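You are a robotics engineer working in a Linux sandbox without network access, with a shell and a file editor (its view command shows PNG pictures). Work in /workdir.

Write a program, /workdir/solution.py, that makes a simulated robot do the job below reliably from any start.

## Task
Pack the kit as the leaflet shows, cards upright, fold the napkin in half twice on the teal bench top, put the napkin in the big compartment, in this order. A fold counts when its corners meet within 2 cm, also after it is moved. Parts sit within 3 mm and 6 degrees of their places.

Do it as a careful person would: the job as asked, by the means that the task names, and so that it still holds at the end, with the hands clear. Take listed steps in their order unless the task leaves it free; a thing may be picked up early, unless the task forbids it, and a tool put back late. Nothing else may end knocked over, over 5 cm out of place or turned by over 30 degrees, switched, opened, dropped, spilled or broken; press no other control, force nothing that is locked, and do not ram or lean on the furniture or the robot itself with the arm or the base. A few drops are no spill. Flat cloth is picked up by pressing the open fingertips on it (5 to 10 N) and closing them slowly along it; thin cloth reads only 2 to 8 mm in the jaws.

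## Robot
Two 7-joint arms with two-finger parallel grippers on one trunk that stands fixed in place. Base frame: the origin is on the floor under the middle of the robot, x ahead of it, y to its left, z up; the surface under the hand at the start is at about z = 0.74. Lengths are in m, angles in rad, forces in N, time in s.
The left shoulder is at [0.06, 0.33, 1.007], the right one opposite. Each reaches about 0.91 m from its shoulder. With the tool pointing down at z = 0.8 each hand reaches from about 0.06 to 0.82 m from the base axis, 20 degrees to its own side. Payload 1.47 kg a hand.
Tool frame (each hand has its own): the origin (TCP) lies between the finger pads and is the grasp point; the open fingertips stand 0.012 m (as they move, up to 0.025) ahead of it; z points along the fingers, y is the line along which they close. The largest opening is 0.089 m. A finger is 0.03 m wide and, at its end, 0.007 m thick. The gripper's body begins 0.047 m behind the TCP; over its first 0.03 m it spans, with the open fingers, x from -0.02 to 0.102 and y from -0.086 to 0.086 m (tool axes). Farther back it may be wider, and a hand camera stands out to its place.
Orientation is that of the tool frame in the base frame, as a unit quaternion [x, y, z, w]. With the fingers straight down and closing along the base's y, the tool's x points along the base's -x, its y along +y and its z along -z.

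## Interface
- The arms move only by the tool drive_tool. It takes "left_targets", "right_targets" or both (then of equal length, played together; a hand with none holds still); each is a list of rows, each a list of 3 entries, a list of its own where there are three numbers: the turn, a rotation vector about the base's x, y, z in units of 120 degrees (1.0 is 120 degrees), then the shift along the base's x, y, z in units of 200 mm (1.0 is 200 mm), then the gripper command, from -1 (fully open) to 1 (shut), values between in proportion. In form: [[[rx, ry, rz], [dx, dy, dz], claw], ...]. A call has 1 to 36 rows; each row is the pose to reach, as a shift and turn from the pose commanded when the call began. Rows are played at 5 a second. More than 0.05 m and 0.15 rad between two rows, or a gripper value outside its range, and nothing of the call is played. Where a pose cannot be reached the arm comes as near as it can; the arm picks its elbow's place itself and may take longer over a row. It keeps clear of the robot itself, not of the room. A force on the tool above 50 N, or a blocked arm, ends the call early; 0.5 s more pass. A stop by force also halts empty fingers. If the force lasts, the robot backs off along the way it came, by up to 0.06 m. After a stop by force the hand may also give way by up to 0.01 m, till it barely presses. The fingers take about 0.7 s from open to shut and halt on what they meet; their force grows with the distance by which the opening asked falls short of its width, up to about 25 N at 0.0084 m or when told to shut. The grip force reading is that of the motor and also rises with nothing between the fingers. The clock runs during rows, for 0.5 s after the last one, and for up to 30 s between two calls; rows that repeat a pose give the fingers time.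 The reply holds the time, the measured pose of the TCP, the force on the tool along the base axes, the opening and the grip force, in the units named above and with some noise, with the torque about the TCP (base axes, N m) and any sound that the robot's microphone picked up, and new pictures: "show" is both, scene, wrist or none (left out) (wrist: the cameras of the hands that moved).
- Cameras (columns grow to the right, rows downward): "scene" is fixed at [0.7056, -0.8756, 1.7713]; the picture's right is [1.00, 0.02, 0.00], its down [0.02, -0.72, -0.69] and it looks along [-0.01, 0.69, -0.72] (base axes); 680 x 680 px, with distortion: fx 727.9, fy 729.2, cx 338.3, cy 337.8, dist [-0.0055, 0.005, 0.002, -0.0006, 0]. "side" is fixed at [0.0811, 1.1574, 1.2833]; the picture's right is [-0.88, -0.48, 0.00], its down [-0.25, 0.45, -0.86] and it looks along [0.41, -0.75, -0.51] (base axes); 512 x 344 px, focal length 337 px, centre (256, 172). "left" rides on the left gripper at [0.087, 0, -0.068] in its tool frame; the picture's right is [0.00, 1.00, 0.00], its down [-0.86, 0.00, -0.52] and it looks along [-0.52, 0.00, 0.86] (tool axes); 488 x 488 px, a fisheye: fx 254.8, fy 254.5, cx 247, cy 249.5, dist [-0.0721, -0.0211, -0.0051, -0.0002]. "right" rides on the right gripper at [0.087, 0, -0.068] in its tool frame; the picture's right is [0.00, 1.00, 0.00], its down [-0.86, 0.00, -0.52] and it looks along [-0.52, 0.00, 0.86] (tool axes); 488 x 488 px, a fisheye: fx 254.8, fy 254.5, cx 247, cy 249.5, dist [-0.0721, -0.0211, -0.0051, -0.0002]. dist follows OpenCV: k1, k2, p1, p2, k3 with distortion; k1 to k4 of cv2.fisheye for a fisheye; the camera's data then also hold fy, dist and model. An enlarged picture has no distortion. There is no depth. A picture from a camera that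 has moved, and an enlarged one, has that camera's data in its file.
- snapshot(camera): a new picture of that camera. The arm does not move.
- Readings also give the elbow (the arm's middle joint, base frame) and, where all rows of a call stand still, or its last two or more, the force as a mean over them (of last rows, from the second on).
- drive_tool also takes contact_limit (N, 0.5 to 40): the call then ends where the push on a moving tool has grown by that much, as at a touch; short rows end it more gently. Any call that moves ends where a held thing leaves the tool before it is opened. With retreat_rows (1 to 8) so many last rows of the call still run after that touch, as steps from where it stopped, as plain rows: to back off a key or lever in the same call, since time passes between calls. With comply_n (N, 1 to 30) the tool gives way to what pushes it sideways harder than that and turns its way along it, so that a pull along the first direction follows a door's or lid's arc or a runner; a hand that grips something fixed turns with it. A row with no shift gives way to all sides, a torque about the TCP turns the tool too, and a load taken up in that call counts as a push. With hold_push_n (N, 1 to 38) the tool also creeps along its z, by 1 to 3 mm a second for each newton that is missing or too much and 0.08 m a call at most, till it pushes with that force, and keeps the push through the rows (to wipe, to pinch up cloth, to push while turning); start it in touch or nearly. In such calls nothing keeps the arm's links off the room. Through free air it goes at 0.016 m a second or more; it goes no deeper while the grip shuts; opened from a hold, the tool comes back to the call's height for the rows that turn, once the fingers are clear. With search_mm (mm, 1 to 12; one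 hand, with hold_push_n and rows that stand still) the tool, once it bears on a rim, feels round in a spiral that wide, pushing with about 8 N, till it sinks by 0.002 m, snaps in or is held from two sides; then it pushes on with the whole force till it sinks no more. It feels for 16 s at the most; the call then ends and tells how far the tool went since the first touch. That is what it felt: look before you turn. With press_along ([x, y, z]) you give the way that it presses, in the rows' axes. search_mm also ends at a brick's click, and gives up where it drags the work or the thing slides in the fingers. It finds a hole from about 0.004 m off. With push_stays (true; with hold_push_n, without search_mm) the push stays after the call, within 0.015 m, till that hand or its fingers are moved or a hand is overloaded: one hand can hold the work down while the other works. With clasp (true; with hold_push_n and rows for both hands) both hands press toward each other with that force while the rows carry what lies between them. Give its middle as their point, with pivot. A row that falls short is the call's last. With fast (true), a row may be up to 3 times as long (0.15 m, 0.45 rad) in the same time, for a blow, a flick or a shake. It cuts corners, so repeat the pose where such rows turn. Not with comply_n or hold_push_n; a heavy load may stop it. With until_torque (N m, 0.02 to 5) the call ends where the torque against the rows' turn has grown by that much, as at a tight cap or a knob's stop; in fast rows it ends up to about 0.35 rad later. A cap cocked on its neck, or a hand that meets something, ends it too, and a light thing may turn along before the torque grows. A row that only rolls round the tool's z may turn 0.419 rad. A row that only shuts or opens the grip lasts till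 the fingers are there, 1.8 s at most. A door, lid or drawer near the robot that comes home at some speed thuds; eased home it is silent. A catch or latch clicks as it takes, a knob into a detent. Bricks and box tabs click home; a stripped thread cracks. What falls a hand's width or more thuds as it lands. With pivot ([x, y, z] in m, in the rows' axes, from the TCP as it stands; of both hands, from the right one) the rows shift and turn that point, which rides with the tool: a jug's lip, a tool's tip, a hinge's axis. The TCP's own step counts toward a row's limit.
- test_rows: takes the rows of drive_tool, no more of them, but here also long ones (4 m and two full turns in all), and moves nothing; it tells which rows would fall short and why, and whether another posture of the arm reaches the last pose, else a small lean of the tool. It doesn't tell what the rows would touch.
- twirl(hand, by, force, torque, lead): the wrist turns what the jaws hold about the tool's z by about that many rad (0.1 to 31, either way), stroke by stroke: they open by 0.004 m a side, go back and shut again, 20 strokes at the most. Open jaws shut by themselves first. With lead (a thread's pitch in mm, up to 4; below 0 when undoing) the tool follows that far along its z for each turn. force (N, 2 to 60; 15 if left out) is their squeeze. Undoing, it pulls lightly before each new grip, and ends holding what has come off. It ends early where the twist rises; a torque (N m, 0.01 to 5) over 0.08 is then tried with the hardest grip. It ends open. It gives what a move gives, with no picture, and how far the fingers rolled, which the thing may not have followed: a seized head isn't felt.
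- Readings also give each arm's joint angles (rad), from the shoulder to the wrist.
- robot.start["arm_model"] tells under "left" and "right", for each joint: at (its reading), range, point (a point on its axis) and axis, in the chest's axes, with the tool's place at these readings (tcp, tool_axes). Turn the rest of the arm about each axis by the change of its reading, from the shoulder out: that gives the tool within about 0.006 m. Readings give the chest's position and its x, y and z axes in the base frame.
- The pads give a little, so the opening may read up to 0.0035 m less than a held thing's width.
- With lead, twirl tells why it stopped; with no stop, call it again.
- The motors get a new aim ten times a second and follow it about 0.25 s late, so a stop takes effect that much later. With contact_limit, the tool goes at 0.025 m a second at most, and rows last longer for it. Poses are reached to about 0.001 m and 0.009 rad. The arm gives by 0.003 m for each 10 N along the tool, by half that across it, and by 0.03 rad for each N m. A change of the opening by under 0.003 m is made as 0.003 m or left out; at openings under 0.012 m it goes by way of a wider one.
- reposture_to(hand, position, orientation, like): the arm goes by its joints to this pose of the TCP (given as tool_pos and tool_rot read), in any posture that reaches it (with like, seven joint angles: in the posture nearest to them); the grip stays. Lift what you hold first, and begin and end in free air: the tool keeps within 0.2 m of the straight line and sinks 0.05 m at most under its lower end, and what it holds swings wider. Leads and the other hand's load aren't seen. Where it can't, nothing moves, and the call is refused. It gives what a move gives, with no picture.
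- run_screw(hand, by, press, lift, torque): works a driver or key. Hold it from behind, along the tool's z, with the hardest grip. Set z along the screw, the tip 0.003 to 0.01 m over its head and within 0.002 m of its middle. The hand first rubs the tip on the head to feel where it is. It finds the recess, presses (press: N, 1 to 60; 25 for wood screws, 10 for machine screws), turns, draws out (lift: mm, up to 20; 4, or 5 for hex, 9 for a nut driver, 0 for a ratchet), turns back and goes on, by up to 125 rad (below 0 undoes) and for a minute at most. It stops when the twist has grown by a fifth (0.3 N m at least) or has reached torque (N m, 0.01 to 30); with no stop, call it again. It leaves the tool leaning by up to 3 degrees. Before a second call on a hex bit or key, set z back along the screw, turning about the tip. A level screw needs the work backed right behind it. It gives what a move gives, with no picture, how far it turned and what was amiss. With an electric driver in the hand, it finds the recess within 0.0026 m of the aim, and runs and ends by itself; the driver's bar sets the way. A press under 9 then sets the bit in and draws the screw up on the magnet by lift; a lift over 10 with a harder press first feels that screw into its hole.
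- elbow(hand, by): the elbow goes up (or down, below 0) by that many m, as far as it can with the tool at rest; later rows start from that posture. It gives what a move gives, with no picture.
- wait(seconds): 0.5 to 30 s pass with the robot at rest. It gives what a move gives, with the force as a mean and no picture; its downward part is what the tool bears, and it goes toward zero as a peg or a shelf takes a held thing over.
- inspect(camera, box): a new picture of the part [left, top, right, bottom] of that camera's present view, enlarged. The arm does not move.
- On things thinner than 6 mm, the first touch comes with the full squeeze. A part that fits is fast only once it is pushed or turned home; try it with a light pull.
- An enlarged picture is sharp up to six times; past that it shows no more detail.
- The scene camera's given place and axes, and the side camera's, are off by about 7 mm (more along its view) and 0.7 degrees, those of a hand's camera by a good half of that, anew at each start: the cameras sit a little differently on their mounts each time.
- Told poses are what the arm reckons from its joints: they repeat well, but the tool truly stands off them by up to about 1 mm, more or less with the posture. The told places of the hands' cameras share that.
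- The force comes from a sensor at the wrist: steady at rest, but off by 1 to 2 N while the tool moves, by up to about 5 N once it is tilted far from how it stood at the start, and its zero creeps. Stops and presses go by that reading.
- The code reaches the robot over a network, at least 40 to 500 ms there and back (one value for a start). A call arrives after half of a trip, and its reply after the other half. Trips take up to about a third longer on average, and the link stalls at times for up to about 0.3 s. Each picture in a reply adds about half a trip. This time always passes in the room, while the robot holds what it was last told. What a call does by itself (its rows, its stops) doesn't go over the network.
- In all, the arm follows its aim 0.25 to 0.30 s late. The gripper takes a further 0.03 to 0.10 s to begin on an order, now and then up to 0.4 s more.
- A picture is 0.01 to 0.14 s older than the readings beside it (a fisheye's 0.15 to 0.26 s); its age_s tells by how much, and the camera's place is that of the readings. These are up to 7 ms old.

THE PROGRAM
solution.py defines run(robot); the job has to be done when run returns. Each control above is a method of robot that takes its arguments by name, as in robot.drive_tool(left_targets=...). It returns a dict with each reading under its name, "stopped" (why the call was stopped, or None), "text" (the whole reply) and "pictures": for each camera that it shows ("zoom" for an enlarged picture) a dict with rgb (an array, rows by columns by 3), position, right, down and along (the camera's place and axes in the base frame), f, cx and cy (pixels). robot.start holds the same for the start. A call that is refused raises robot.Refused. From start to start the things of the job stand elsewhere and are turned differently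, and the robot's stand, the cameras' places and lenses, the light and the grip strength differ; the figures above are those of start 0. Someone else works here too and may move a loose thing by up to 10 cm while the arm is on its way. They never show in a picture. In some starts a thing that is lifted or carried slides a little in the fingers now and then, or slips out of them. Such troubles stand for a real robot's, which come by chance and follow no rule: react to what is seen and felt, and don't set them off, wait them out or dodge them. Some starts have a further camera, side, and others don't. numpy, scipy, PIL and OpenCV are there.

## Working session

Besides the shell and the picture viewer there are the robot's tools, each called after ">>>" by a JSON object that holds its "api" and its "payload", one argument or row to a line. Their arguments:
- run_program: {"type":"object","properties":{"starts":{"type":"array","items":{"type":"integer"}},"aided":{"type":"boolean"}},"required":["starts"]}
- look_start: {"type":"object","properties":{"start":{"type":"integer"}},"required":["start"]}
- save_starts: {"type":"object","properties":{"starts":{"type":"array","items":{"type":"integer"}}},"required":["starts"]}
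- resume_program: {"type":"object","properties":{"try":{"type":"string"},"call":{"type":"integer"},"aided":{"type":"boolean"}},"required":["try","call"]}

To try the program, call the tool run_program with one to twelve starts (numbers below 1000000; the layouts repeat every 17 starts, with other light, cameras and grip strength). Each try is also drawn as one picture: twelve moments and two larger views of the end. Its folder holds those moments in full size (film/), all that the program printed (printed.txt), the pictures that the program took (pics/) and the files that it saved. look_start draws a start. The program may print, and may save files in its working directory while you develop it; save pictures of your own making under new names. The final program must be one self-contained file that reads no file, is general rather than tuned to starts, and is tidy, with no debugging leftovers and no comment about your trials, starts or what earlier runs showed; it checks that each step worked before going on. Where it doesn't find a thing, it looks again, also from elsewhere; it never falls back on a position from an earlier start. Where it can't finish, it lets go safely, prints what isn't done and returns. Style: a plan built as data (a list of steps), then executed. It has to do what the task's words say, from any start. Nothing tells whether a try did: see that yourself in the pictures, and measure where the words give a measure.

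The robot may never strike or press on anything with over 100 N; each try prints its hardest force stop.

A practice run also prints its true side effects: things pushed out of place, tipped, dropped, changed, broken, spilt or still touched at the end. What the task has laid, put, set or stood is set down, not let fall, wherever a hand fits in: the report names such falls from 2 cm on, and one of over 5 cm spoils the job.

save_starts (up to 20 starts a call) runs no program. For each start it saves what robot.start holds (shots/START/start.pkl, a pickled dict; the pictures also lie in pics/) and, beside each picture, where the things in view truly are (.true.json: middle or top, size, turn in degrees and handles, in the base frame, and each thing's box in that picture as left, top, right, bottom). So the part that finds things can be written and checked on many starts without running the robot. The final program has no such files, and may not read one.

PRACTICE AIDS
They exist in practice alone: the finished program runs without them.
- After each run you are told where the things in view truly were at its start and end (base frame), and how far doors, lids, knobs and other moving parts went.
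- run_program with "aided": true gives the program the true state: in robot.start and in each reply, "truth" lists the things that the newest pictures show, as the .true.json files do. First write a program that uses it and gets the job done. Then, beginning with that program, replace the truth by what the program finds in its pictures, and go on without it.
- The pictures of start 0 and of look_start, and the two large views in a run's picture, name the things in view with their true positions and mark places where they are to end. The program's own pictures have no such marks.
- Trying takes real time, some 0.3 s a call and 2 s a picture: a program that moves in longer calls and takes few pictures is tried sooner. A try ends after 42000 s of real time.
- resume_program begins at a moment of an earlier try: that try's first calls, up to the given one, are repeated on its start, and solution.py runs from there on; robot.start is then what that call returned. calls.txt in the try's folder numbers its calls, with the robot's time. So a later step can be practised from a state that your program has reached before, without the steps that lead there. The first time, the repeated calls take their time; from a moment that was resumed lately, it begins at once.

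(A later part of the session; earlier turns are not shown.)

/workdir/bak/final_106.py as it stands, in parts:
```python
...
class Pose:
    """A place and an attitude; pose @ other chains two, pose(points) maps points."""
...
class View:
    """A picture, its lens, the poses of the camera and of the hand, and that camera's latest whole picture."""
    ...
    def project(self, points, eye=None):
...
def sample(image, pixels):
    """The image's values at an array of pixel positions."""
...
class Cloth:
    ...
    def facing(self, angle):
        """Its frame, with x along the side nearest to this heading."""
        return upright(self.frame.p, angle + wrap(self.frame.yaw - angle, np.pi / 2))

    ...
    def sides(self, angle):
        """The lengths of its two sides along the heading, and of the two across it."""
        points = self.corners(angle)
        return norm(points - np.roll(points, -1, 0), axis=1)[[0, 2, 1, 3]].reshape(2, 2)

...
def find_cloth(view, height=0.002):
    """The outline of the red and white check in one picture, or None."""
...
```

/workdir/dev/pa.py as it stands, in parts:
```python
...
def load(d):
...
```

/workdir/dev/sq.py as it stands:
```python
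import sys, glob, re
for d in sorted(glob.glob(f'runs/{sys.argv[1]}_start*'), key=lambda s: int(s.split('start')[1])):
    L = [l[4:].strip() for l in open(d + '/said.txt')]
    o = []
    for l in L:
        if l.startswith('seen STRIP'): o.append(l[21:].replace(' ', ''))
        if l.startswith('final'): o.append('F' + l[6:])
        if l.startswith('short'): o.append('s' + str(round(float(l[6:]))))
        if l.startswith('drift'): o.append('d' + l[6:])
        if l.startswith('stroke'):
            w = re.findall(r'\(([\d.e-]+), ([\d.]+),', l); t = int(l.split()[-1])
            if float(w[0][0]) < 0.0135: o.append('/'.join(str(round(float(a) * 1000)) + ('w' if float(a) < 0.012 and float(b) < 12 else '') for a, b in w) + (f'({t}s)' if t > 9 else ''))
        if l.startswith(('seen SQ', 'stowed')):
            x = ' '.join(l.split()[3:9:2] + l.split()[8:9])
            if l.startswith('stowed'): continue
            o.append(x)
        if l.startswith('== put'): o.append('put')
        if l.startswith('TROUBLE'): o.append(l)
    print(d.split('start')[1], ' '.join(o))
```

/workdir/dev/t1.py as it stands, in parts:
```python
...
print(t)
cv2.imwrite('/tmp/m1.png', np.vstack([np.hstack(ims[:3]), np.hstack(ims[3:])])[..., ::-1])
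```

```bash
cd /workdir; for n in 137 138 139 140 141 142 143 144; do echo $n $(ls runs/106_start$n/pics/*left.png | sed 's/.*\///; s/_left.png//' | tail -20 | tr '\n' ' '); done; cat runs/106_start141/pics/658_left.json; cat dev/p0_base.py | sed -n 1,232p
```

```text
137 487 493 502 516 541 554 561 563 565 570 572 574 593 599 616 621 636 666 673 685
138 011 524 530 539 553 577 591 597 599 604 606 608 627 633 654 659 675 705 711 723
139 000 011 516 522 528 537 551 577 590 596 598 604 606 608 630 635 648 678
140 000 011 507 521 547 560 566 569 571 576 578 597 603 615 620 634 662
141 000 011 458 465 474 488 516 529 536 538 543 562 568 585 590 605 636 642 658
142 000 011 484 490 500 513 538 552 558 560 562 567 570 572 590 596 611 641
143 000 011 469 475 485 498 524 538 544 546 548 554 556 558 582 588 600 605 621 651
144 000 011 461 474 501 514 521 523 528 547 552 567 598
{"position": [0.4925, -0.0363, 1.0187], "right": [0.0039, -1.0, -0.0028], "down": [-0.9289, -0.0046, 0.3704], "along": [-0.3704, 0.0012, -0.9289], "f": 254.8, "cx": 247.0, "cy": 249.5, "fy": 254.5, "dist": [-0.0721, -0.0211, -0.0051, -0.0002], "model": "fisheye", "age_s": 0.207}"""Packs the pickling kit as its leaflet shows, folds the napkin twice and lays it in the big compartment.

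Everything is found with the hand cameras, which are first calibrated on the box. make_plan lists the steps.
"""
from functools import cached_property, lru_cache
from itertools import product

import cv2
import numpy as np
from scipy.spatial import cKDTree
from scipy.spatial.transform import Rotation

HANDS = ('left', 'right')
BENCH = 0.74
MM = 0.001
UP = np.array([0.0, 0.0, 1.0])
EYE = np.array([0.087, 0.0, -0.068])      # the hand camera in the tool frame
GAZE = np.array([-0.516, 0.0, 0.857])     # its line of sight
OPEN = 0.0887
CRUISE = BENCH + 0.2                      # the TCP's least height on its way
rad = np.radians
norm = np.linalg.norm


class Trouble(Exception):
    """A step that cannot be finished."""


class Slipped(Trouble):
    """What was held has left the fingers."""


class Moved(Trouble):
    """A thing is no longer where it was seen."""


# ---------------------------------------------------------------- geometry

def turn(vector):
    return cv2.Rodrigues(np.array(vector, float))[0]


def turn_of(matrix):
    return Rotation.from_matrix(matrix).as_rotvec()


def wrap(angle, period=2 * np.pi):
    return (angle + period / 2) % period - period / 2


def heading(angle):
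    return np.array([np.cos(angle), np.sin(angle), 0.0])


def bearing(vector):
    return np.arctan2(vector[1], vector[0])


def unit(vectors):
    return vectors / (norm(vectors, axis=-1, keepdims=True) + 1e-12)


class Pose:
    """A place and an attitude; pose @ other chains two, pose(points) maps points."""

    def __init__(self, p=(0, 0, 0), R=np.eye(3)):
        self.p, self.R = np.array(p, float), np.array(R, float)

    def __matmul__(self, other):
        return Pose(self(other.p), self.R @ other.R)

    def __call__(self, points):
        return np.asarray(points, float) @ self.R.T + self.p

    def __add__(self, shift):
        return Pose(self.p + shift, self.R)

    def inv(self):
        return Pose(-self.p @ self.R, self.R.T)

    def nudged(self, x):
        """Shifted by x[:3] and turned by x[3:], both in its own axes."""
        return self @ Pose(x[:3], turn(x[3:6]))

    def at_height(self, z):
        return Pose([self.p[0], self.p[1], z], self.R)

    def toward(self, other, share):
        return Pose(self.p + share * (other.p - self.p), turn(share * turn_of(other.R @ self.R.T)) @ self.R)

    def gap(self, other):
        return norm(other.p - self.p), norm(turn_of(other.R @ self.R.T))

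    @property
    def yaw(self):
        return bearing(self.R[:, 0])

    @property
    def stands(self):
        return self.R[2, 2] > 0.99


def upright(p, yaw=0.0):
    return Pose(p, turn([0, 0, yaw]))


def tool(p, yaw, tilt=0.0):
    """A tool pose: the camera stands out toward yaw, and the fingers lean that way by tilt."""
    return Pose(p, turn([0, 0, yaw]) @ turn([0, -tilt, 0]) @ np.diag([1.0, -1.0, -1.0]))


def viewpoint(target, yaw, tilt, distance):
    """The tool pose whose camera looks straight at the target."""
    R = tool(target, yaw, tilt).R
    return Pose(np.asarray(target) - R @ (GAZE * distance + EYE), R)


def overhead(target, yaw, height, tilt=0.17):
    """The tool pose whose camera stands straight over the target."""
    R = tool(target, yaw, tilt).R
    return Pose(np.asarray(target) + height * UP - R @ EYE, R)


def corners(low, high):
    return np.array([[x, y, z] for x in (low[0], high[0]) for y in (low[1], high[1]) for z in (low[2], high[2])])


# ---------------------------------------------------------------- cameras

class View:
    """A picture, its lens, the poses of the camera and of the hand, and that camera's latest whole picture."""

    def __init__(self, data, width=OPEN):
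        self.rgb = data['rgb']
        u, _, vt = np.linalg.svd(np.array([data['right'], data['down'], data['along']], float).T)
        self.told = self.eye = Pose(data['position'], u @ vt)
        self.f = np.array([data['f'], data.get('fy', data['f'])])
        self.c = np.array([data['cx'], data['cy']]) - 0.5
        self.model, self.k = data.get('model'), data.get('dist')
        self.tcp, self.width, self.wide = None, width, self

    def bend(self, angle):
        a2 = angle * angle
        return angle * (1 + a2 * (self.k[0] + a2 * (self.k[1] + a2 * (self.k[2] + a2 * self.k[3]))))

    def project(self, points, eye=None):
        eye = eye or self.eye
        local = (np.asarray(points, float) - eye.p) @ eye.R
        xy, z = local[..., :2], local[..., 2:]
        if self.model == 'fisheye':
            r = norm(xy, axis=-1, keepdims=True) + 1e-12
            return xy / r * self.bend(np.minimum(np.arctan2(r, z), 1.35)) * self.f + self.c
        return xy / np.maximum(z, 1e-4) * self.f + self.c

    def inside(self, pixels, margin=3):
        ok = (pixels.min(-1) > margin) & (pixels[..., 0] < self.rgb.shape[1] - 1 - margin)
        ok &= pixels[..., 1] < self.rgb.shape[0] - 1 - margin
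        return ok & (norm(pixels - self.c, axis=-1) < 236 - margin) if self.model == 'fisheye' else ok


def sample(image, pixels):
    """The image's values at an array of pixel positions."""
    flat = np.clip(pixels, -9, 9000).reshape(-1, 2).astype(np.float32)
    count = len(flat)
    flat = np.concatenate([flat, np.zeros((-count % 1024 or 1024, 2), np.float32)]).reshape(-1, 1024, 2)
    values = cv2.remap(image, flat, None, cv2.INTER_LINEAR)
    return values.reshape(-1, *image.shape[2:])[:count].reshape(*pixels.shape[:-1], *image.shape[2:])


# ---------------------------------------------------------------- arms

class Linkage:
    """The joints of one arm, to tell which poses it reaches and in which posture."""

    def __init__(self, model, chest):
        self.zero = np.array(model['at'])
        self.limits = np.array(model['range'])
        self.points = chest(model['point'])
        self.axes = unit(np.array(model['axis'])) @ chest.R.T
        self.tcp = chest @ Pose(model['tcp'], np.array(model['tool_axes']).T)
        self.shoulder = self.points[0]

    def forward(self, joints):
        """The tool's pose, and the points and axes of the joints."""
        R, p, points, axes = np.eye(3), np.zeros(3), [], []
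        for point, axis, angle in zip(self.points, self.axes, joints - self.zero):
            points.append(R @ point + p)
            axes.append(R @ axis)
            R = R @ turn(axis * angle)
            p = points[-1] - R @ point
        return Pose(p, R) @ self.tcp, np.array(points), np.array(axes)

    def spare(self, pose):
        """How much reach is left at this pose, with the wrist on the shoulder's side."""
        way = self.shoulder - pose([0, 0, -0.247])
        along = way @ pose.R[:, 2]
        return 0.649 - np.hypot(along, norm(way - along * pose.R[:, 2]) - 0.076)

    def azimuth(self, point):
        return bearing(np.asarray(point) - self.shoulder)

    def eased(self, pose, spare=0.015, pivot=(0, 0, 0.023)):
        """The pose, leaning away from the shoulder as far as the reach needs, about the fingertips or another pivot."""
        tips, leaning = pose(pivot), pose
        axis = heading(self.azimuth(pose.p) - np.pi / 2)
        for angle in np.arange(0.01, 0.9, 0.01):
            if self.spare(leaning) >= spare:
                break
            leaning = Pose(tips, turn(angle * axis)) @ (pose + -tips)
        return leaning

    def swing(self, pose):
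        """How far the hand is turned from pointing its camera away from the shoulder."""
        return wrap(pose.yaw - self.azimuth(pose.p))

    def posture(self, pose):
        """Joint angles for the pose with the elbow up and the wrist unflipped, or None."""
        start = self.azimuth(pose.p)
        joints = np.array([start * self.axes[0, 2], 0.2, 0, 1.6, 0, 1.2, -self.swing(pose)])
        weights = np.array([1, 1, 0.6, 1, 0.6, 1, 1.5])
        for step in range(70):
            now, points, axes = self.forward(joints)
            error = np.concatenate([pose.p - now.p, 0.3 * turn_of(pose.R @ now.R.T)])
            if step > 35 and norm(error) < 1e-4:
                inside = (joints > self.limits[:, 0] + 0.12) & (joints < self.limits[:, 1] - 0.12)
                return joints if inside.all() else None
            J = np.vstack([np.cross(axes, now.p - points).T, 0.3 * axes.T]) * weights
            inverse = J.T @ np.linalg.inv(J @ J.T + 2e-4 * np.eye(6))
            wish = -0.3 * joints * [0, 0, 1, 0, 1, 0, 0] * (step < 35)
            change = weights * (inverse @ (error - J @ wish) + wish)
            joints = joints + change * min(1, 0.3 / (abs(change).max() + 1e-9))
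        return None
```

```bash
cd /workdir; cat dev/p1_hand.py; grep -n "def tones" -A14 dev/p2_edges.py dev/p3_kit.py dev/p4_parts.py | head -60; grep -n "class Chart" -A25 dev/p*.py | head -40; grep -n "^BAY\|^FLOOR" dev/p[0-9]_*.py
```

```text
def claw_for(width):
    return float(np.clip(1 - 2 * width / 0.0893, -1, 1))


def easing(count):
    shares = np.arange(1, count + 1) / count
    return shares - 0.2 * np.sin(2 * np.pi * shares) / (2 * np.pi)


def between(start, goals, pace, arm=0.2):
    """Poses from start through the goals, at most pace apart, easing in and out of each leg."""
    poses = []
    for goal in goals:
        length, angle = start.gap(goal)
        count = int(np.ceil(1.2 * max(length / pace, angle / min(0.14, pace / arm), 1e-6)))
        poses += [start.toward(goal, share) for share in easing(count)]
        start = goal
    return poses


def row(start, pose, claw):
    return [(turn_of(pose.R @ start.R.T) / rad(120)).tolist(), ((pose.p - start.p) / 0.2).tolist(), float(claw)]


class Hand:
    """One arm with its gripper and camera."""

    def __init__(self, rig, name):
        start = rig.robot.start
        self.rig, self.robot, self.name = rig, rig.robot, name
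        chest = Pose(start['chest position'], np.array(start['chest axes']).T)
        self.arm = Linkage(start['arm_model'][name], chest)
        self.side = 1 if name == 'left' else -1
        self.rest = tool([0.4, 0.6 * self.side, 1.05], 0.6 * self.side, 0.1)
        self.claw = -1.0
        self.wide = View(start['pictures'][name])
        self.mount = self.pose.inv() @ self.wide.told
        self.fix = np.zeros(6)

    def read(self, what):
        return np.array(self.rig.reading[f'{self.name}_{what}'])

    @property
    def pose(self):
        return Pose(self.read('tool_pos'), Rotation.from_quat(self.read('tool_rot')).as_matrix())

    @property
    def width(self):
        return float(self.read('gripper_width'))

    def play(self, poses, claws=None, **options):
        return self.rig.play({self: poses}, {self: claws} if claws is not None else {}, **options)

    def move(self, *goals, pace=0.045, hold=0, **options):
        return self.play(between(self.pose, goals, pace) + [goals[-1]] * hold, **options)

    def route(self, goal, height=None):
        """Three stations to the goal: up clear of the bench, half way round, and over the goal."""
        first, last = (pose.at_height(max(pose.p[2], height or self.rig.cruise)) for pose in (self.pose, goal))
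        half = first.toward(last, 0.5)
        swings = self.arm.swing(first), self.arm.swing(last)
        if abs(swings[0] - swings[1]) > 2:
            half = tool(half.p, self.arm.azimuth(half.p) + np.mean(swings))
        return [self.arm.eased(pose) for pose in (first, half, last)]

    def travel(self, stations, pace=0.045):
        """Goes through the stations in short legs, and undoes any twist that the upper arm gathers on the way."""
        for station in stations:
            start = self.pose
            count = int(start.gap(station)[0] / 0.22) + 1
            for k in range(count):
                pose = self.arm.eased(start.toward(station, (k + 1) / count))
                stopped = self.move(pose, pace=pace)
                if self.wound and 'left the tool' not in (stopped or ''):
                    stopped = self.unwind(pose)
                if stopped and 'out of reach' not in stopped:
                    return stopped
        return stopped

    def go(self, goal, hold=0):
        """Takes the empty hand to the goal over the tops of things."""
        self.travel(self.route(goal))
        return self.move(goal, hold=hold)

    def rise(self):
        self.move(self.arm.eased(self.pose + 0.06 * UP, 0.003), pace=0.02, hold=1)

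    @property
    def wound(self):
        joints = self.read('joint angles')
        return abs(joints[2]) > (1.0 if joints[1] < 0.3 else 1.6) or abs(joints[4]) > 2.1

    def unwind(self, goal):
        """Rises, takes a plain posture well over the goal, and comes down on it."""
        high = self.arm.eased(goal.at_height(max(goal.p[2], BENCH + 0.27)))
        self.move(self.arm.eased(self.pose.at_height(high.p[2])))
        before = self.read('joint angles')  # dev
        dev_ok = self.reposture(high)
        say(' UNWIND', self.name, dev_ok, np.degrees(before).round(), np.degrees(self.read('joint angles')).round())
        return self.move(high, goal)

    def grip(self, width):
        """Sets the opening; a width of 0 squeezes with the full force."""
        return self.rig.grip([self], width)

    def reposture(self, pose):
        joints = self.arm.posture(pose)
        if joints is None:
            return False
        try:
            self.rig.note(self.robot.reposture_to(
                hand=self.name, position=pose.p.tolist(), like=joints.tolist(),
                orientation=Rotation.from_matrix(pose.R).as_quat().tolist()))
        except self.robot.Refused:
            return False
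        return True

    def park(self):
        if self.pose.gap(self.rest)[0] > 0.02:
            self.go(self.rest)

    def look(self, points=None, pad=5):
        """A new picture from this hand: the whole fisheye, or enlarged round the points."""
        if points is None:
            data = self.rig.note(self.robot.snapshot(camera=self.name))['pictures'][self.name]
        else:
            pixels = self.wide.project(points, (self.pose @ self.mount).nudged(self.fix))
            middle = np.clip((pixels.min(0) + pixels.max(0)) / 2, 60, 428)
            half = np.clip(np.ptp(pixels, axis=0).max() / 2 + pad, 30, 150)
            box = np.clip([middle - half, middle + half], 0, 488).ravel().astype(int).tolist()
            data = self.rig.note(self.robot.inspect(camera=self.name, box=box))['pictures']['zoom']
        view = View(data, self.width)
        view.tcp = view.told @ self.mount.inv()
        view.eye = view.told.nudged(self.fix)
        self.wide = view.wide = view if points is None else self.wide
        return view


class Rig:
    """The robot with its latest readings, and the height at which its empty hands travel."""

    def __init__(self, robot):
        self.robot, self.reading, self.cruise = robot, dict(robot.start), CRUISE
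        self.left, self.right = self.hands = [Hand(self, name) for name in HANDS]

    def other(self, hand):
        return self.left if hand is self.right else self.right

    def note(self, reply):
        self.reading.update(reply)
        return reply

    def play(self, paths, claws, **options):
        """Drives each hand through its poses, one a row; tells why that ended early, if it did."""
        starts = {hand: hand.pose for hand in paths}
        steps = {hand: [(starts[hand], hand.claw)] for hand in paths}
        for k, poses in enumerate(zip(*paths.values())):
            gaps = np.array([steps[hand][-1][0].gap(pose) for hand, pose in zip(paths, poses)])
            count = int((gaps / [0.049, 0.147]).max()) + 1
            for hand, pose in zip(paths, poses):
                last, claw = steps[hand][-1][0], claws[hand][k] if hand in claws else hand.claw
                steps[hand] += [(last.toward(pose, (j + 1) / count), claw) for j in range(count)]
        for first in range(1, max(map(len, steps.values())), 36):
            rows = {}
            for hand in paths:
                part = steps[hand][first:first + 36]
                rows[hand.name + '_targets'] = [row(starts[hand], pose, claw) for pose, claw in part]
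                starts[hand], hand.claw = part[-1]
            reply = self.note(self.robot.drive_tool(**rows, **options))
            short = [str(value) for key, value in reply.items() if 'out of reach' in key]
            if reply['stopped'] or short:
                return reply['stopped'] or 'out of reach: ' + short[0]
        return None

    def move(self, goals, pace=0.045, hold=0, **options):
        """Moves the hands together, each through its own list of goals."""
        paths = {hand: [hand.pose] for hand in goals}
        for leg in zip(*goals.values()):
            count = max(len(between(paths[hand][-1], [goal], pace)) for hand, goal in zip(goals, leg))
            for hand, goal in zip(goals, leg):
                paths[hand] += [paths[hand][-1].toward(goal, share) for share in easing(count)]
        return self.play({hand: path[1:] + path[-1:] * hold for hand, path in paths.items()}, {}, **options)

    def go(self, goals, hold=0):
        """Takes the hands to their goals over the tops of things."""
        return self.move({hand: hand.route(goal) + [goal] for hand, goal in goals.items()}, hold=hold)

    def grip(self, hands, width, rows=2):
        return self.play({hand: [hand.pose] * rows for hand in hands},
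                         {hand: [claw_for(width)] * rows for hand in hands})

    def carry(self, grips, frames):
        """Takes the hands along with a moving frame, in which grips gives their poses."""
        return self.play({hand: [hand.arm.eased(frame @ grip) for frame in frames] for hand, grip in grips.items()}, {})

    def wake(self):
        for hand in self.hands:
            hand.reposture(hand.rest)

    def withdraw(self):
        """Sets down whatever the hands still hold, lets go of it, and parks them."""
        holding = [hand for hand in self.hands if hand.claw > 0.95 and hand.width > 0.001]
        if holding:
            drop = min(hand.pose.p[2] for hand in holding) - BENCH - 0.03
            self.move({hand: [hand.pose + -max(drop, 0.001) * UP] for hand in holding}, pace=0.006, contact_limit=4)
        for hand in holding:
            hand.grip(min(hand.width + 0.012, OPEN))
        for hand in self.hands:
            hand.park()
dev/p2_edges.py:133:def tones(view):
dev/p2_edges.py-134-    """Each pixel's redness, blueness and brightness in logarithms, relative to the bench top."""
dev/p2_edges.py-135-    spots = raw_tones(view.wide)[::4, ::4].reshape(-1, 3)
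dev/p2_edges.py-136-    teal = spots[(spots[:, 0] < -0.2) & (spots[:, 1] > -0.22)]
dev/p2_edges.py-137-    return raw_tones(view) - (np.median(teal, 0) if len(teal) > 50 else np.median(spots, 0))
dev/p2_edges.py-138-
dev/p2_edges.py-139-
dev/p2_edges.py-140-def likeness(tone, colour):
dev/p2_edges.py-141-    """From 0 to 1, how well the tones agree with a colour given as ranges."""
dev/p2_edges.py-142-    low, high = np.moveaxis(colour, -1, 0)
dev/p2_edges.py-143-    return np.exp(-((np.maximum(0, np.maximum(low - tone, tone - high)) / [0.07, 0.07, 0.14]) ** 2).sum(-1))
dev/p2_edges.py-144-
dev/p2_edges.py-145-
dev/p2_edges.py-146-class Chart:
dev/p2_edges.py-147-    """What several views show over a part of the bench, as maps at chosen heights."""
dev/p2_edges.py:146:class Chart:
dev/p2_edges.py-147-    """What several views show over a part of the bench, as maps at chosen heights."""
dev/p2_edges.py-148-
dev/p2_edges.py-149-    def __init__(self, views, low, high, cell=0.003):
dev/p2_edges.py-150-        self.cell = cell
dev/p2_edges.py-151-        xs, ys = (np.arange(low[k], high[k], cell) for k in (0, 1))
dev/p2_edges.py-152-        self.grid = np.stack([*np.meshgrid(xs, ys, indexing='ij'), np.full((len(xs), len(ys)), BENCH)], -1)
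dev/p2_edges.py-153-        self.views = [(view, tones(view), gripper_mask(view)) for view in views]
dev/p2_edges.py-154-        self.layers = {}
dev/p2_edges.py-155-
dev/p2_edges.py-156-    def seen(self, height):
dev/p2_edges.py-157-        """For each view, the tones of the cells at this height and which cells it shows."""
dev/p2_edges.py-158-        if height not in self.layers:
dev/p2_edges.py-159-            self.layers[height] = []
dev/p2_edges.py-160-            for view, tone, mask in self.views:
dev/p2_edges.py-161-                pixels = view.project(self.grid + height * UP)
dev/p2_edges.py-162-                seen = view.inside(pixels) & (sample(mask, pixels) == 0)
dev/p2_edges.py-163-                self.layers[height].append((sample(tone, pixels), seen))
dev/p2_edges.py-164-        return self.layers[height]
dev/p2_edges.py-165-
dev/p2_edges.py-166-    def layer(self, height, colour):
dev/p2_edges.py-167-        """How much the views agree that each cell at this height has the colour."""
dev/p2_edges.py-168-        votes = sum(likeness(tone, colour) * seen for tone, seen in self.seen(height))
dev/p2_edges.py-169-        count = sum(seen for _, seen in self.seen(height))
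dev/p2_edges.py-170-        return ((votes / np.maximum(count, 1.15)) ** 2).astype(np.float32)
dev/p2_edges.py-171-
dev/p3_kit.py:28:FLOOR, TRAY, RIM, LEDGE = 0.006, 0.0222, 0.036, 0.0175
dev/p3_kit.py:35:BAY = np.array([-0.055, 0.0, FLOOR])                            # the middle of the big compartment
```

```bash
cd /workdir; cat > dev/nv.py <<'EOF'
# montage of rectified napkin views from the pics of an unaided run: nv.py size runs..
import sys, glob, json, importlib.util, numpy as np, cv2
from PIL import Image
spec = importlib.util.spec_from_file_location('S', '/workdir/bak/final_106.py'); S = importlib.util.module_from_spec(spec); spec.loader.exec_module(S)
size = int(sys.argv[1]); rows = []
for run in sys.argv[2:]:
    row = []
    for f in sorted(glob.glob(f'/workdir/runs/{run}/pics/*_left.png'))[2:]:
        d = json.load(open(f[:-3] + 'json')); d['rgb'] = np.array(Image.open(f).convert('RGB'))
        if not 1.0 < d['position'][2] < 1.06: continue
        v = S.View(d); R = v.eye.R @ np.array([[0, 1, 0], [-0.857, 0, -0.516], [-0.516, 0, 0.857]]); v.tcp = S.Pose(v.eye.p - R @ S.EYE, R)
        c = S.find_cloth(v)
        if not c or c.sides(0).max() > 0.2: continue
        fr = c.facing(0); xs = np.arange(-0.09, 0.09, 0.18 / size)
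        im = S.sample(v.rgb, v.project(fr(np.stack([*np.meshgrid(xs, -xs), np.full((len(xs), len(xs)), 0.004)], -1))))[:size, :size].copy()
        cv2.putText(im, run[-3:] + ':' + f.split('/')[-1][:3], (2, 12), 0, 0.45, (0, 0, 0), 1); row.append(im)
    rows.append(row)
n = max(map(len, rows))
Image.fromarray(np.vstack([np.hstack(r + [np.zeros_like(r[0])] * (n - len(r))) for r in rows])).save('/tmp/m1.png')
EOF
python3 dev/nv.py 360 106_start138 106_start141 106_start142 106_start143
```

```text
(no output)
```

View /tmp/m1.png

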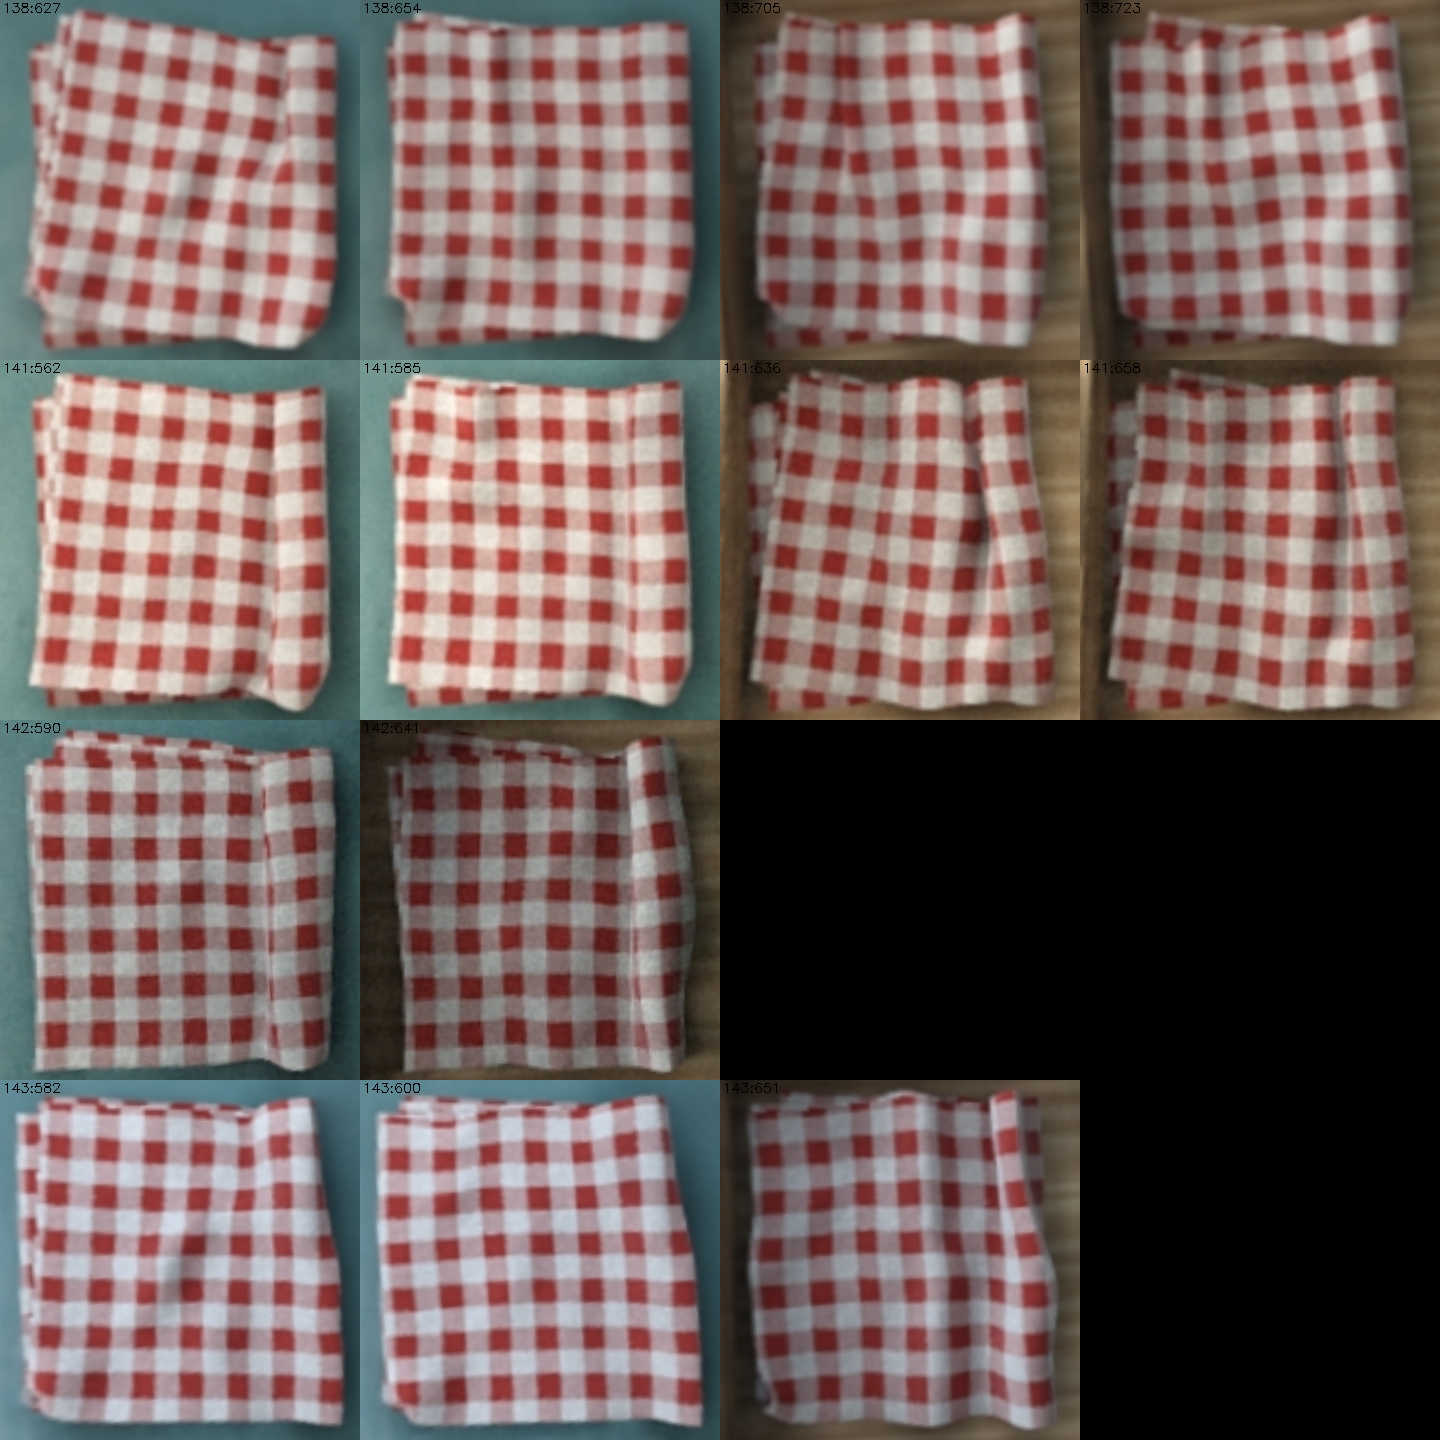

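```bash
cd /workdir; python3 dev/nv.py 360 106_start137 106_start139 106_start140 106_start144; for r in 092 093 094 097 098; do echo run $r; python3 dev/sq.py $r 2>/dev/null; done
```

```text
run 092
89 4w/4w A[-6,-1]B[-8,-7] 8/3 F[2.7,-1.2] 6w/6w F[-2.3,-3.6] [11,17,14] [-7,-9,-5] 19 0.24 s16 0 2 [-5,0,-2] [-3,-4,-1] 6 0.24 s0 put 6/10 [-3,8,8] [-1,-5,-4] 12 0.23 s7
90 2/2 A[-4,0]B[-5,-1] 11/3 F[1.4,-0.4] [14,25,23] [-7,-19,-15] 31 0.27 s-1 put 8/8 [6,20,18] [-1,-16,-13] 25 0.24 s18 1 2 [8,21,18] [-2,-18,-15] 28 0.25 s10
91 2/3w A[-4,0]B[-2,0] 4/6 F[-2.3,2.1] [1,1,1] [0,3,5] 5 0.24 s4 put 8/7 [7,5,5] [-5,1,2] 9 0.23 s7
92 2/2 A[-6,1]B[-4,1] 7w/12 F[-1.1,0.6] [11,15,12] [-4,-18,-15] 23 0.25 s13 0 1 [1,2,1] [-3,-18,-14] 18 0.25 s0 put 9/6 [-7,-4,-6] [1,-12,-10] 13 0.25 s1
93 4w/4w A[-6,0]B[-8,-6] 6w/6w F[-2.6,-1.9] [12,16,15] [-5,-7,-3] 17 0.25 s17 0 2 [0,3,1] [1,-1,2] 4 0.25 s4 put 8/8 [-6,5,4] [4,-2,1] 13 0.22 s4
102 2/2 A[-4,0]B[-3,3] 10/8 F[2.7,-0.4] 9/8 F[0.7,2.8] [11,28,24] [-5,-18,-15] 33 0.26 s-1 put 7/7 [6,18,17] [-2,-13,-10] 23 0.22 s16 4w [-9,5,2] [3,-10,-6] 19 0.22 s4
103 4w/2 A[-4,-1]B[-4,-1] 4w/3 F[-2.6,0.3] [1,2,1] [0,1,3] 4 0.25 s4 put 7/8 [10,8,7] [-9,-7,-5] 13 0.25 s9
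104 2/2 A[-4,0]B[-4,-1] 3/4 F[-2.1,0.6] [8,8,7] [-7,-8,-3] 11 0.25 s9 2 [4,4,3] [-4,-4,-1] 6 0.25 s2 put 7/7w [-1,-2,-3] [-1,0,2] 4 0.23 s1
run 093
94 2/2 A[-7,0]B[-6,-5] 11/7w F[-0.7,-0.3] [9,4,1] [-10,-6,2] 14 0.26 s9 1 3w [6,1,-2] [-5,-1,6] 14 0.25 s2 put 7/10 [-5,-8,-8] [0,3,6] 10 0.24 s1
95 2w/3w A[-5,-1]B[-4,0] 8w/9 F[-0.7,4.4] [14,0,-3] [-8,10,12] 27 0.26 s14 2 [6,-8,-10] [-3,15,18] 26 0.27 s1 put 11/5 [-6,-12,-13] [2,19,19] 23 0.26 s1
96 3w/4w A[-7,0]B[-7,-6] 6w/9 F[-1.4,-2.3] [7,1,-3] [-3,-7,1] 10 0.26 s8 put 5/5 [9,8,7] [-2,-4,1] 9 0.23 s8
97 2/4w A[-5,-1]B[-7,-8] 12/8 F[-0.9,-9.3] [8,6,1] [-5,-13,-8] 15 0.26 s9 2 [-1,-3,-8] [3,-5,1] 8 0.26 s-2 put 7/8 [-2,-8,-18] [2,-11,1] 18 0.23 s1
98 4w/2 A[-5,-1]B[-6,1] 13/16 4/3 F[-2.4,-1.5] [9,0,-3] [-2,5,9] 16 0.26 s9 put 12/10 [11,9,8] [-3,3,6] 11 0.24 s12 2 [3,1,-1] [4,10,13] 13 0.24 s1
99 2/4w A[-7,0]B[-7,-6] 4/7w F[-1.2,-3.5] [15,13,12] [-10,-6,-2] 18 0.25 s14 4 [2,3,2] [-7,1,5] 12 0.24 s-2 put 6/8 [-13,-8,-13] [-2,4,10] 17 0.23 s0
100 3w/2 A[-4,0]B[-3,1] 6w/6w F[-1.4,11.2] [11,12,-3] [-8,-8,3] 18 0.25 s10 2 [7,7,-8] [-3,-4,6] 18 0.25 s2 put 8/7 [7,7,-9] [-1,-3,7] 19 0.24 s6
101 2/4w A[-6,0]B[-7,-6] 11/4w F[-2.2,-0.1] [14,4,1] [-8,2,6] 18 0.25 s14 2 [3,-7,-10] [1,10,13] 18 0.25 s2 put 6w/5 [-4,-5,-6] [2,9,11] 13 0.23 s2
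run 094
105 2w/2w A[-6,-1]B[-6,-2] 7w/3w F[-1.5,-0.6] [11,12,10] [-6,-12,-7] 17 0.25 s11 2 [7,8,6] [-1,-7,-2] 11 0.25 s1 put 7/9 [11,11,10] [-2,-6,-3] 13 0.24 s12 2 [3,3,2] [4,0,3] 5 0.24 s2
106 2/2 A[-8,-1]B[-8,-3] 11/6w F[-2.3,2.6] [15,18,17] [-7,-16,-12] 24 0.26 s17 2 [3,7,5] [1,-7,-3] 10 0.26 s4 put 12/12 [-1,-3,-3] [1,-5,-2] 7 0.24 s2
107 3w/3w A[-4,-1]B[-3,1] 8w/3w F[-6.5,-6.3] 4/8 F[-3.7,-2.6] [13,12,10] [-6,-14,-11] 19 0.25 s14 2 [1,0,-1] [3,-5,-2] 8 0.25 s-1 put 6/6w [-2,-2,-3] [1,-9,-6] 10 0.24 s2
108 4w/2 A[-4,0]B[-3,-2] 6w/7w F[-2.5,0.4] [5,2,1] [-2,0,2] 5 0.25 s6 put 7/7 [8,4,2] [-5,0,2] 9 0.22 s8
109 4w/2 A[-6,0]B[-8,-7] 10/12 F[-1.8,-5.1] [7,9,6] [-3,-13,-8] 16 0.24 s8 put 6/7 [7,4,3] [-6,-16,-13] 17 0.24 s8
110 4w/2 A[-5,-1]B[-6,-5] 7w/3 F[-1.3,-7.1] [11,9,8] [-9,-10,-5] 14 0.26 s12 2 [5,1,0] [-2,-2,2] 6 0.25 s4 put 6/5 [-3,-5,-7] [-2,-2,1] 7 0.23 s2
111 4w/4w A[-6,0]B[-7,-5] 10/7w F[-1.8,-0.9] [11,10,10] [-6,-4,-2] 13 0.24 s12 2w [1,0,-1] [2,3,6] 7 0.24 s0 put 10/6w [-3,-4,-6] [2,4,7] 9 0.23 s2
112 2w/2w A[-7,-2]B[-7,-5] 8w/11 F[-0.3,-5.1] [13,19,18] [-3,-18,-16] 26 0.25 s15 2 [-2,9,8] [0,-13,-11] 17 0.25 s3 put 5/7w [6,9,7] [-5,-6,-4] 11 0.24 s8
run 097
21 2w/3w A[-7,-1]B[-7,-4] 7w/4w F[0.2,-0.5] [8,11,9] [-3,-3,2] 11 0.25 s11 2 [0,3,0] [2,1,7] 8 0.25 s1 put 6/8 [-4,2,1] [2,0,4] 7 0.21 s2
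80 2/2w A[-4,-1]B[-3,2] 4/4w F[-1.9,0.0] [2,0,-2] [1,5,10] 10 0.24 s4 put 6/6 [9,8,7] [-5,-1,1] 10 0.23 s8
90 2/2 A[-4,-1]B[-4,0] 7w/3 F[2.5,4.6] [12,25,18] [-1,-2,4] 25 0.27 s3 put 8/9 [7,19,17] [0,-3,1] 19 0.20 s18 4 [12,14,13] [-2,-2,2] 14 0.20 s15 5w [8,8,7] [1,1,8] 29 0.21 s3
95 2/4w A[-6,-1]B[-7,-8] 4/8 F[3.4,8.8] 9/3 F[0.0,8.7] [19,16,13] [-11,1,5] 22 0.26 s18 2w [7,4,0] [-1,10,14] 17 0.26 s4 put 8/7 [5,3,2] [-1,13,16] 17 0.25 s7
102 2/2 A[-5,-1]B[-5,-1] 7w/3 F[0.2,-2.2] [13,11,9] [-6,-7,-3] 15 0.24 s12 2 [6,4,2] [-1,-1,3] 6 0.24 s3 put 6/5 [-2,-3,-6] [2,4,5] 8 0.23 s2
113 4w/4w A[-5,-2]B[-6,-5] 10/3 F[2.2,1.0] [5,12,9] [-3,-5,-3] 13 0.25 s13 0 2 [-4,4,1] [5,3,6] 8 0.25 s4 put 6/10 [-2,11,8] [2,-4,0] 14 0.23 s9
114 2/2w A[-3,-1]B[-1,5] 6w/9 F[-1.2,-0.2] [2,-1,-4] [2,-5,-1] 7 0.24 s5 put 7/5 [6,6,5] [-1,-11,-9] 13 0.23 s7
120 2/4w A[-7,0]B[-8,-7] 5w/8 F[0.5,4.0] [12,12,7] [-12,9,14] 27 0.27 s-8 put 9/10 [4,0,-2] [-4,22,25] 29 0.26 s-18
run 098
35 3w/2 A[-7,0]B[-6,-3] 6w/7w F[1.3,0.3] [4,6,3] [-4,-3,1] 7 0.25 s6 put 13/8 [6,5,18] [-4,-4,-5] 19 0.24 s16 2 [-3,-4,8] [4,3,2] 12 0.24 s8
36 2/2 A[-7,0]B[-6,-3] 3/3 F[2.9,0.2] 5w/3 F[3.4,0.2] [15,22,5] [-11,-17,-5] 27 0.26 s20 2 [5,12,-4] [-5,-10,2] 19 0.25 s10 put 9/10 [-3,8,-9] [-2,-9,1] 20 0.24 s6
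37 2/2 A[-6,-1]B[-7,-4] 5w/6w F[-0.1,0.5] [15,16,13] [-6,-9,-5] 18 0.26 s16 2 [3,9,8] [1,-6,-3] 11 0.26 s8 put 7/6w [8,19,19] [-4,-11,-10] 22 0.25 s18 2 [-1,9,9] [3,-3,-3] 12 0.25 s9
38 4w/2 A[-6,0]B[-6,-5] 5/4 F[-0.3,-0.0] [11,11,10] [-5,-9,-4] 14 0.25 s12 1 [-2,-2,-3] [4,0,4] 5 0.25 s1 put 7/6 [-5,-7,-10] [4,1,4] 11 0.23 s1
39 2/2 A[-6,0]B[-5,-1] 5/3 F[0.7,0.2] [9,10,10] [-5,-5,-2] 12 0.24 s12 1 [-2,-1,-1] [4,4,7] 8 0.24 s2 put 8/7 [-3,-4,-4] [2,1,4] 6 0.23 s3
40 2/4w A[-6,0]B[-7,-6] 6w/11 F[1.7,0.5] [10,14,12] [-5,-19,-16] 23 0.26 s14 0 0 2 [2,3,2] [-2,-15,-14] 16 0.26 s4 put 6/7w [-3,-2,-3] [0,-14,-13] 15 0.23 s3
41 2/2 A[-7,0]B[-8,-3] 4/4w F[-2.0,-0.7] [15,13,12] [-7,-8,-5] 17 0.25 s17 0 0 0 2 [7,5,3] [-1,-2,1] 7 0.24 s9 put 6/5 [11,11,9] [-4,-6,-4] 12 0.22 s12 2 [5,4,2] [-1,-3,-1] 5 0.23 s6
42 3w/2 A[-4,0]B[-3,2] 6w/10 F[-1.4,1.6] [0,2,0] [3,-7,-4] 10 0.25 s2 put 5/8 [4,7,5] [-4,-15,-12] 17 0.24 s7
```

View /tmp/m1.png

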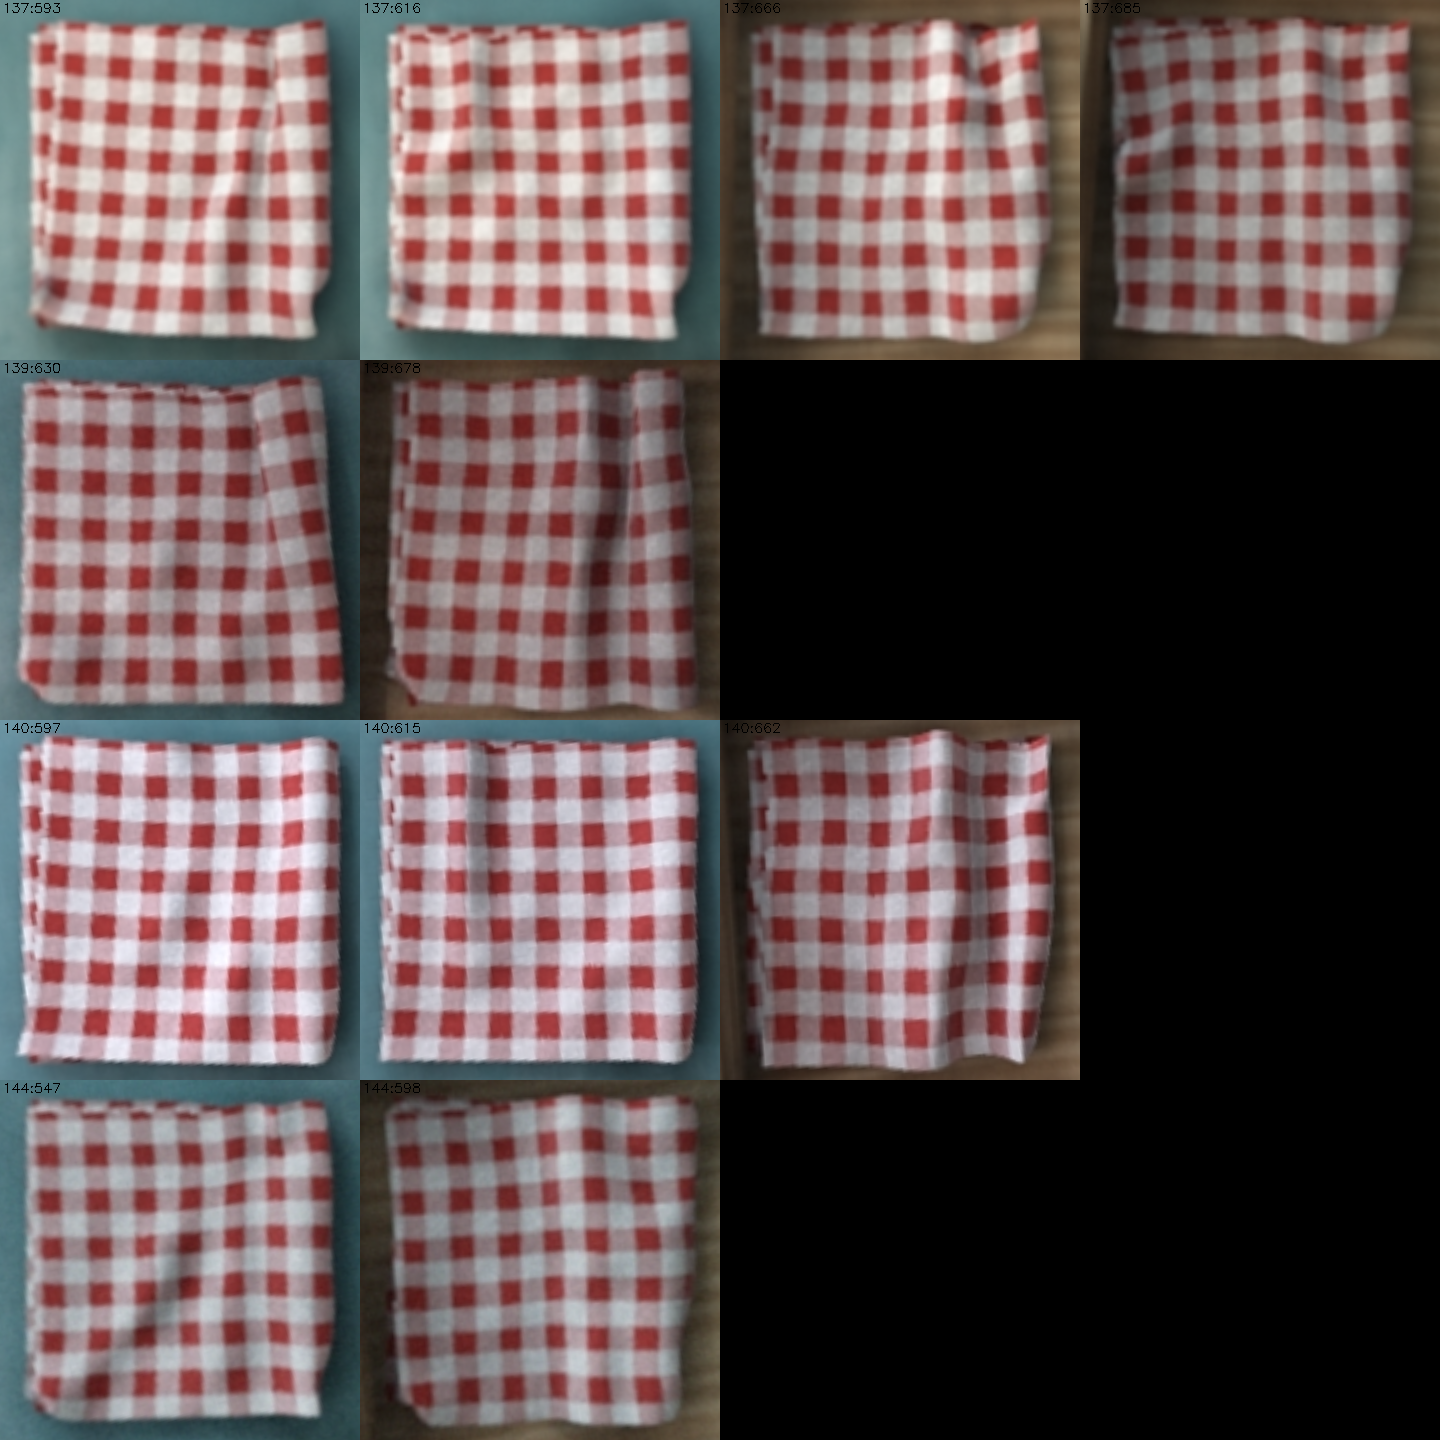

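```bash
cd /workdir; for d in runs/08[4-9]_* runs/09[2-9]_*; do echo "$(stat -c %y $d/calls.txt | cut -c6-16) $(wc -l < $d/calls.txt) $d"; done | awk '{k=substr($4,6,3); if(k!=p){print; p=k; n=0} else if(++n%7==0) print}'; cat dev/nx.py; ls runs/098_start40; ls shots | tr '\n' ' '; tail -3 runs/098_start40/calls.txt | cut -c1-200; ls dev/*fan* dev/*hem* 2>/dev/null
```

```text
01-01 00:00 74 runs/084_start50
01-01 00:00 203 runs/085_start50
01-01 00:00 240 runs/087_start68
01-01 00:00 221 runs/088_start50
01-01 00:00 241 runs/088_start80
01-01 00:00 563 runs/089_start81
01-01 00:00 587 runs/089_start88
01-01 00:00 255 runs/092_start102
01-01 00:00 232 runs/092_start93
01-01 00:00 645 runs/093_start100
01-01 00:00 581 runs/093_start99
01-01 00:00 667 runs/094_start105
01-01 00:00 832 runs/094_start112
01-01 00:00 18 runs/095_start77
01-01 00:00 18 runs/095_start84
01-01 00:00 637 runs/096_start113
01-01 00:00 593 runs/096_start120
01-01 00:00 234 runs/097_start102
01-01 00:00 249 runs/097_start95
01-01 00:00 238 runs/098_start35
01-01 00:00 207 runs/098_start42
01-01 00:00 594 runs/099_start121
01-01 00:00 585 runs/099_start128

def run(robot):
    rig, packer = resumed(robot); folder = Folder(rig, packer); folder.size = 0.318
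    try:
        view = rig.left.look(); folder.cloth = find_cloth(view); peek(folder, 'seen', view)
        for step in STEPS:
            say('==', step, round(rig.reading['clock']))
            try: carry_out(getattr(folder, step), ())
            except (Trouble, robot.Refused) as e: say('TROUBLE', e); break
    finally:
        dump(); print('\n'.join(s[4:] for s in SAID if 'lies' not in s[:10] and 'ends' not in s[:11] and 'stroke' not in s[:12] and 'UNWIND' not in s))
calls.txt
film
film.png
log00.pkl
log01.pkl
pics
printed.txt
said.txt
solution.py
0 1 10 11 12 13 14 15 16 2 3 34 36 38 39 4 41 44 45 47 5 52 54 6 67 68 7 73 74 8 9 243 429.5 s drive_tool
244 431.3 s drive_tool
245 432.4 s drive_tool
```

>>> {"api": "save_starts", "payload": {
  "starts": [40,120,102]
}}

```text
shots/40: start.pkl, pics/000_scene.true.json, pics/000_right.true.json, pics/000_left.true.json, pics/000_side.true.json
shots/120: start.pkl, pics/000_scene.true.json, pics/000_right.true.json, pics/000_left.true.json, pics/000_side.true.json
shots/102: start.pkl, pics/000_scene.true.json, pics/000_right.true.json, pics/000_left.true.json, pics/000_side.true.json
```

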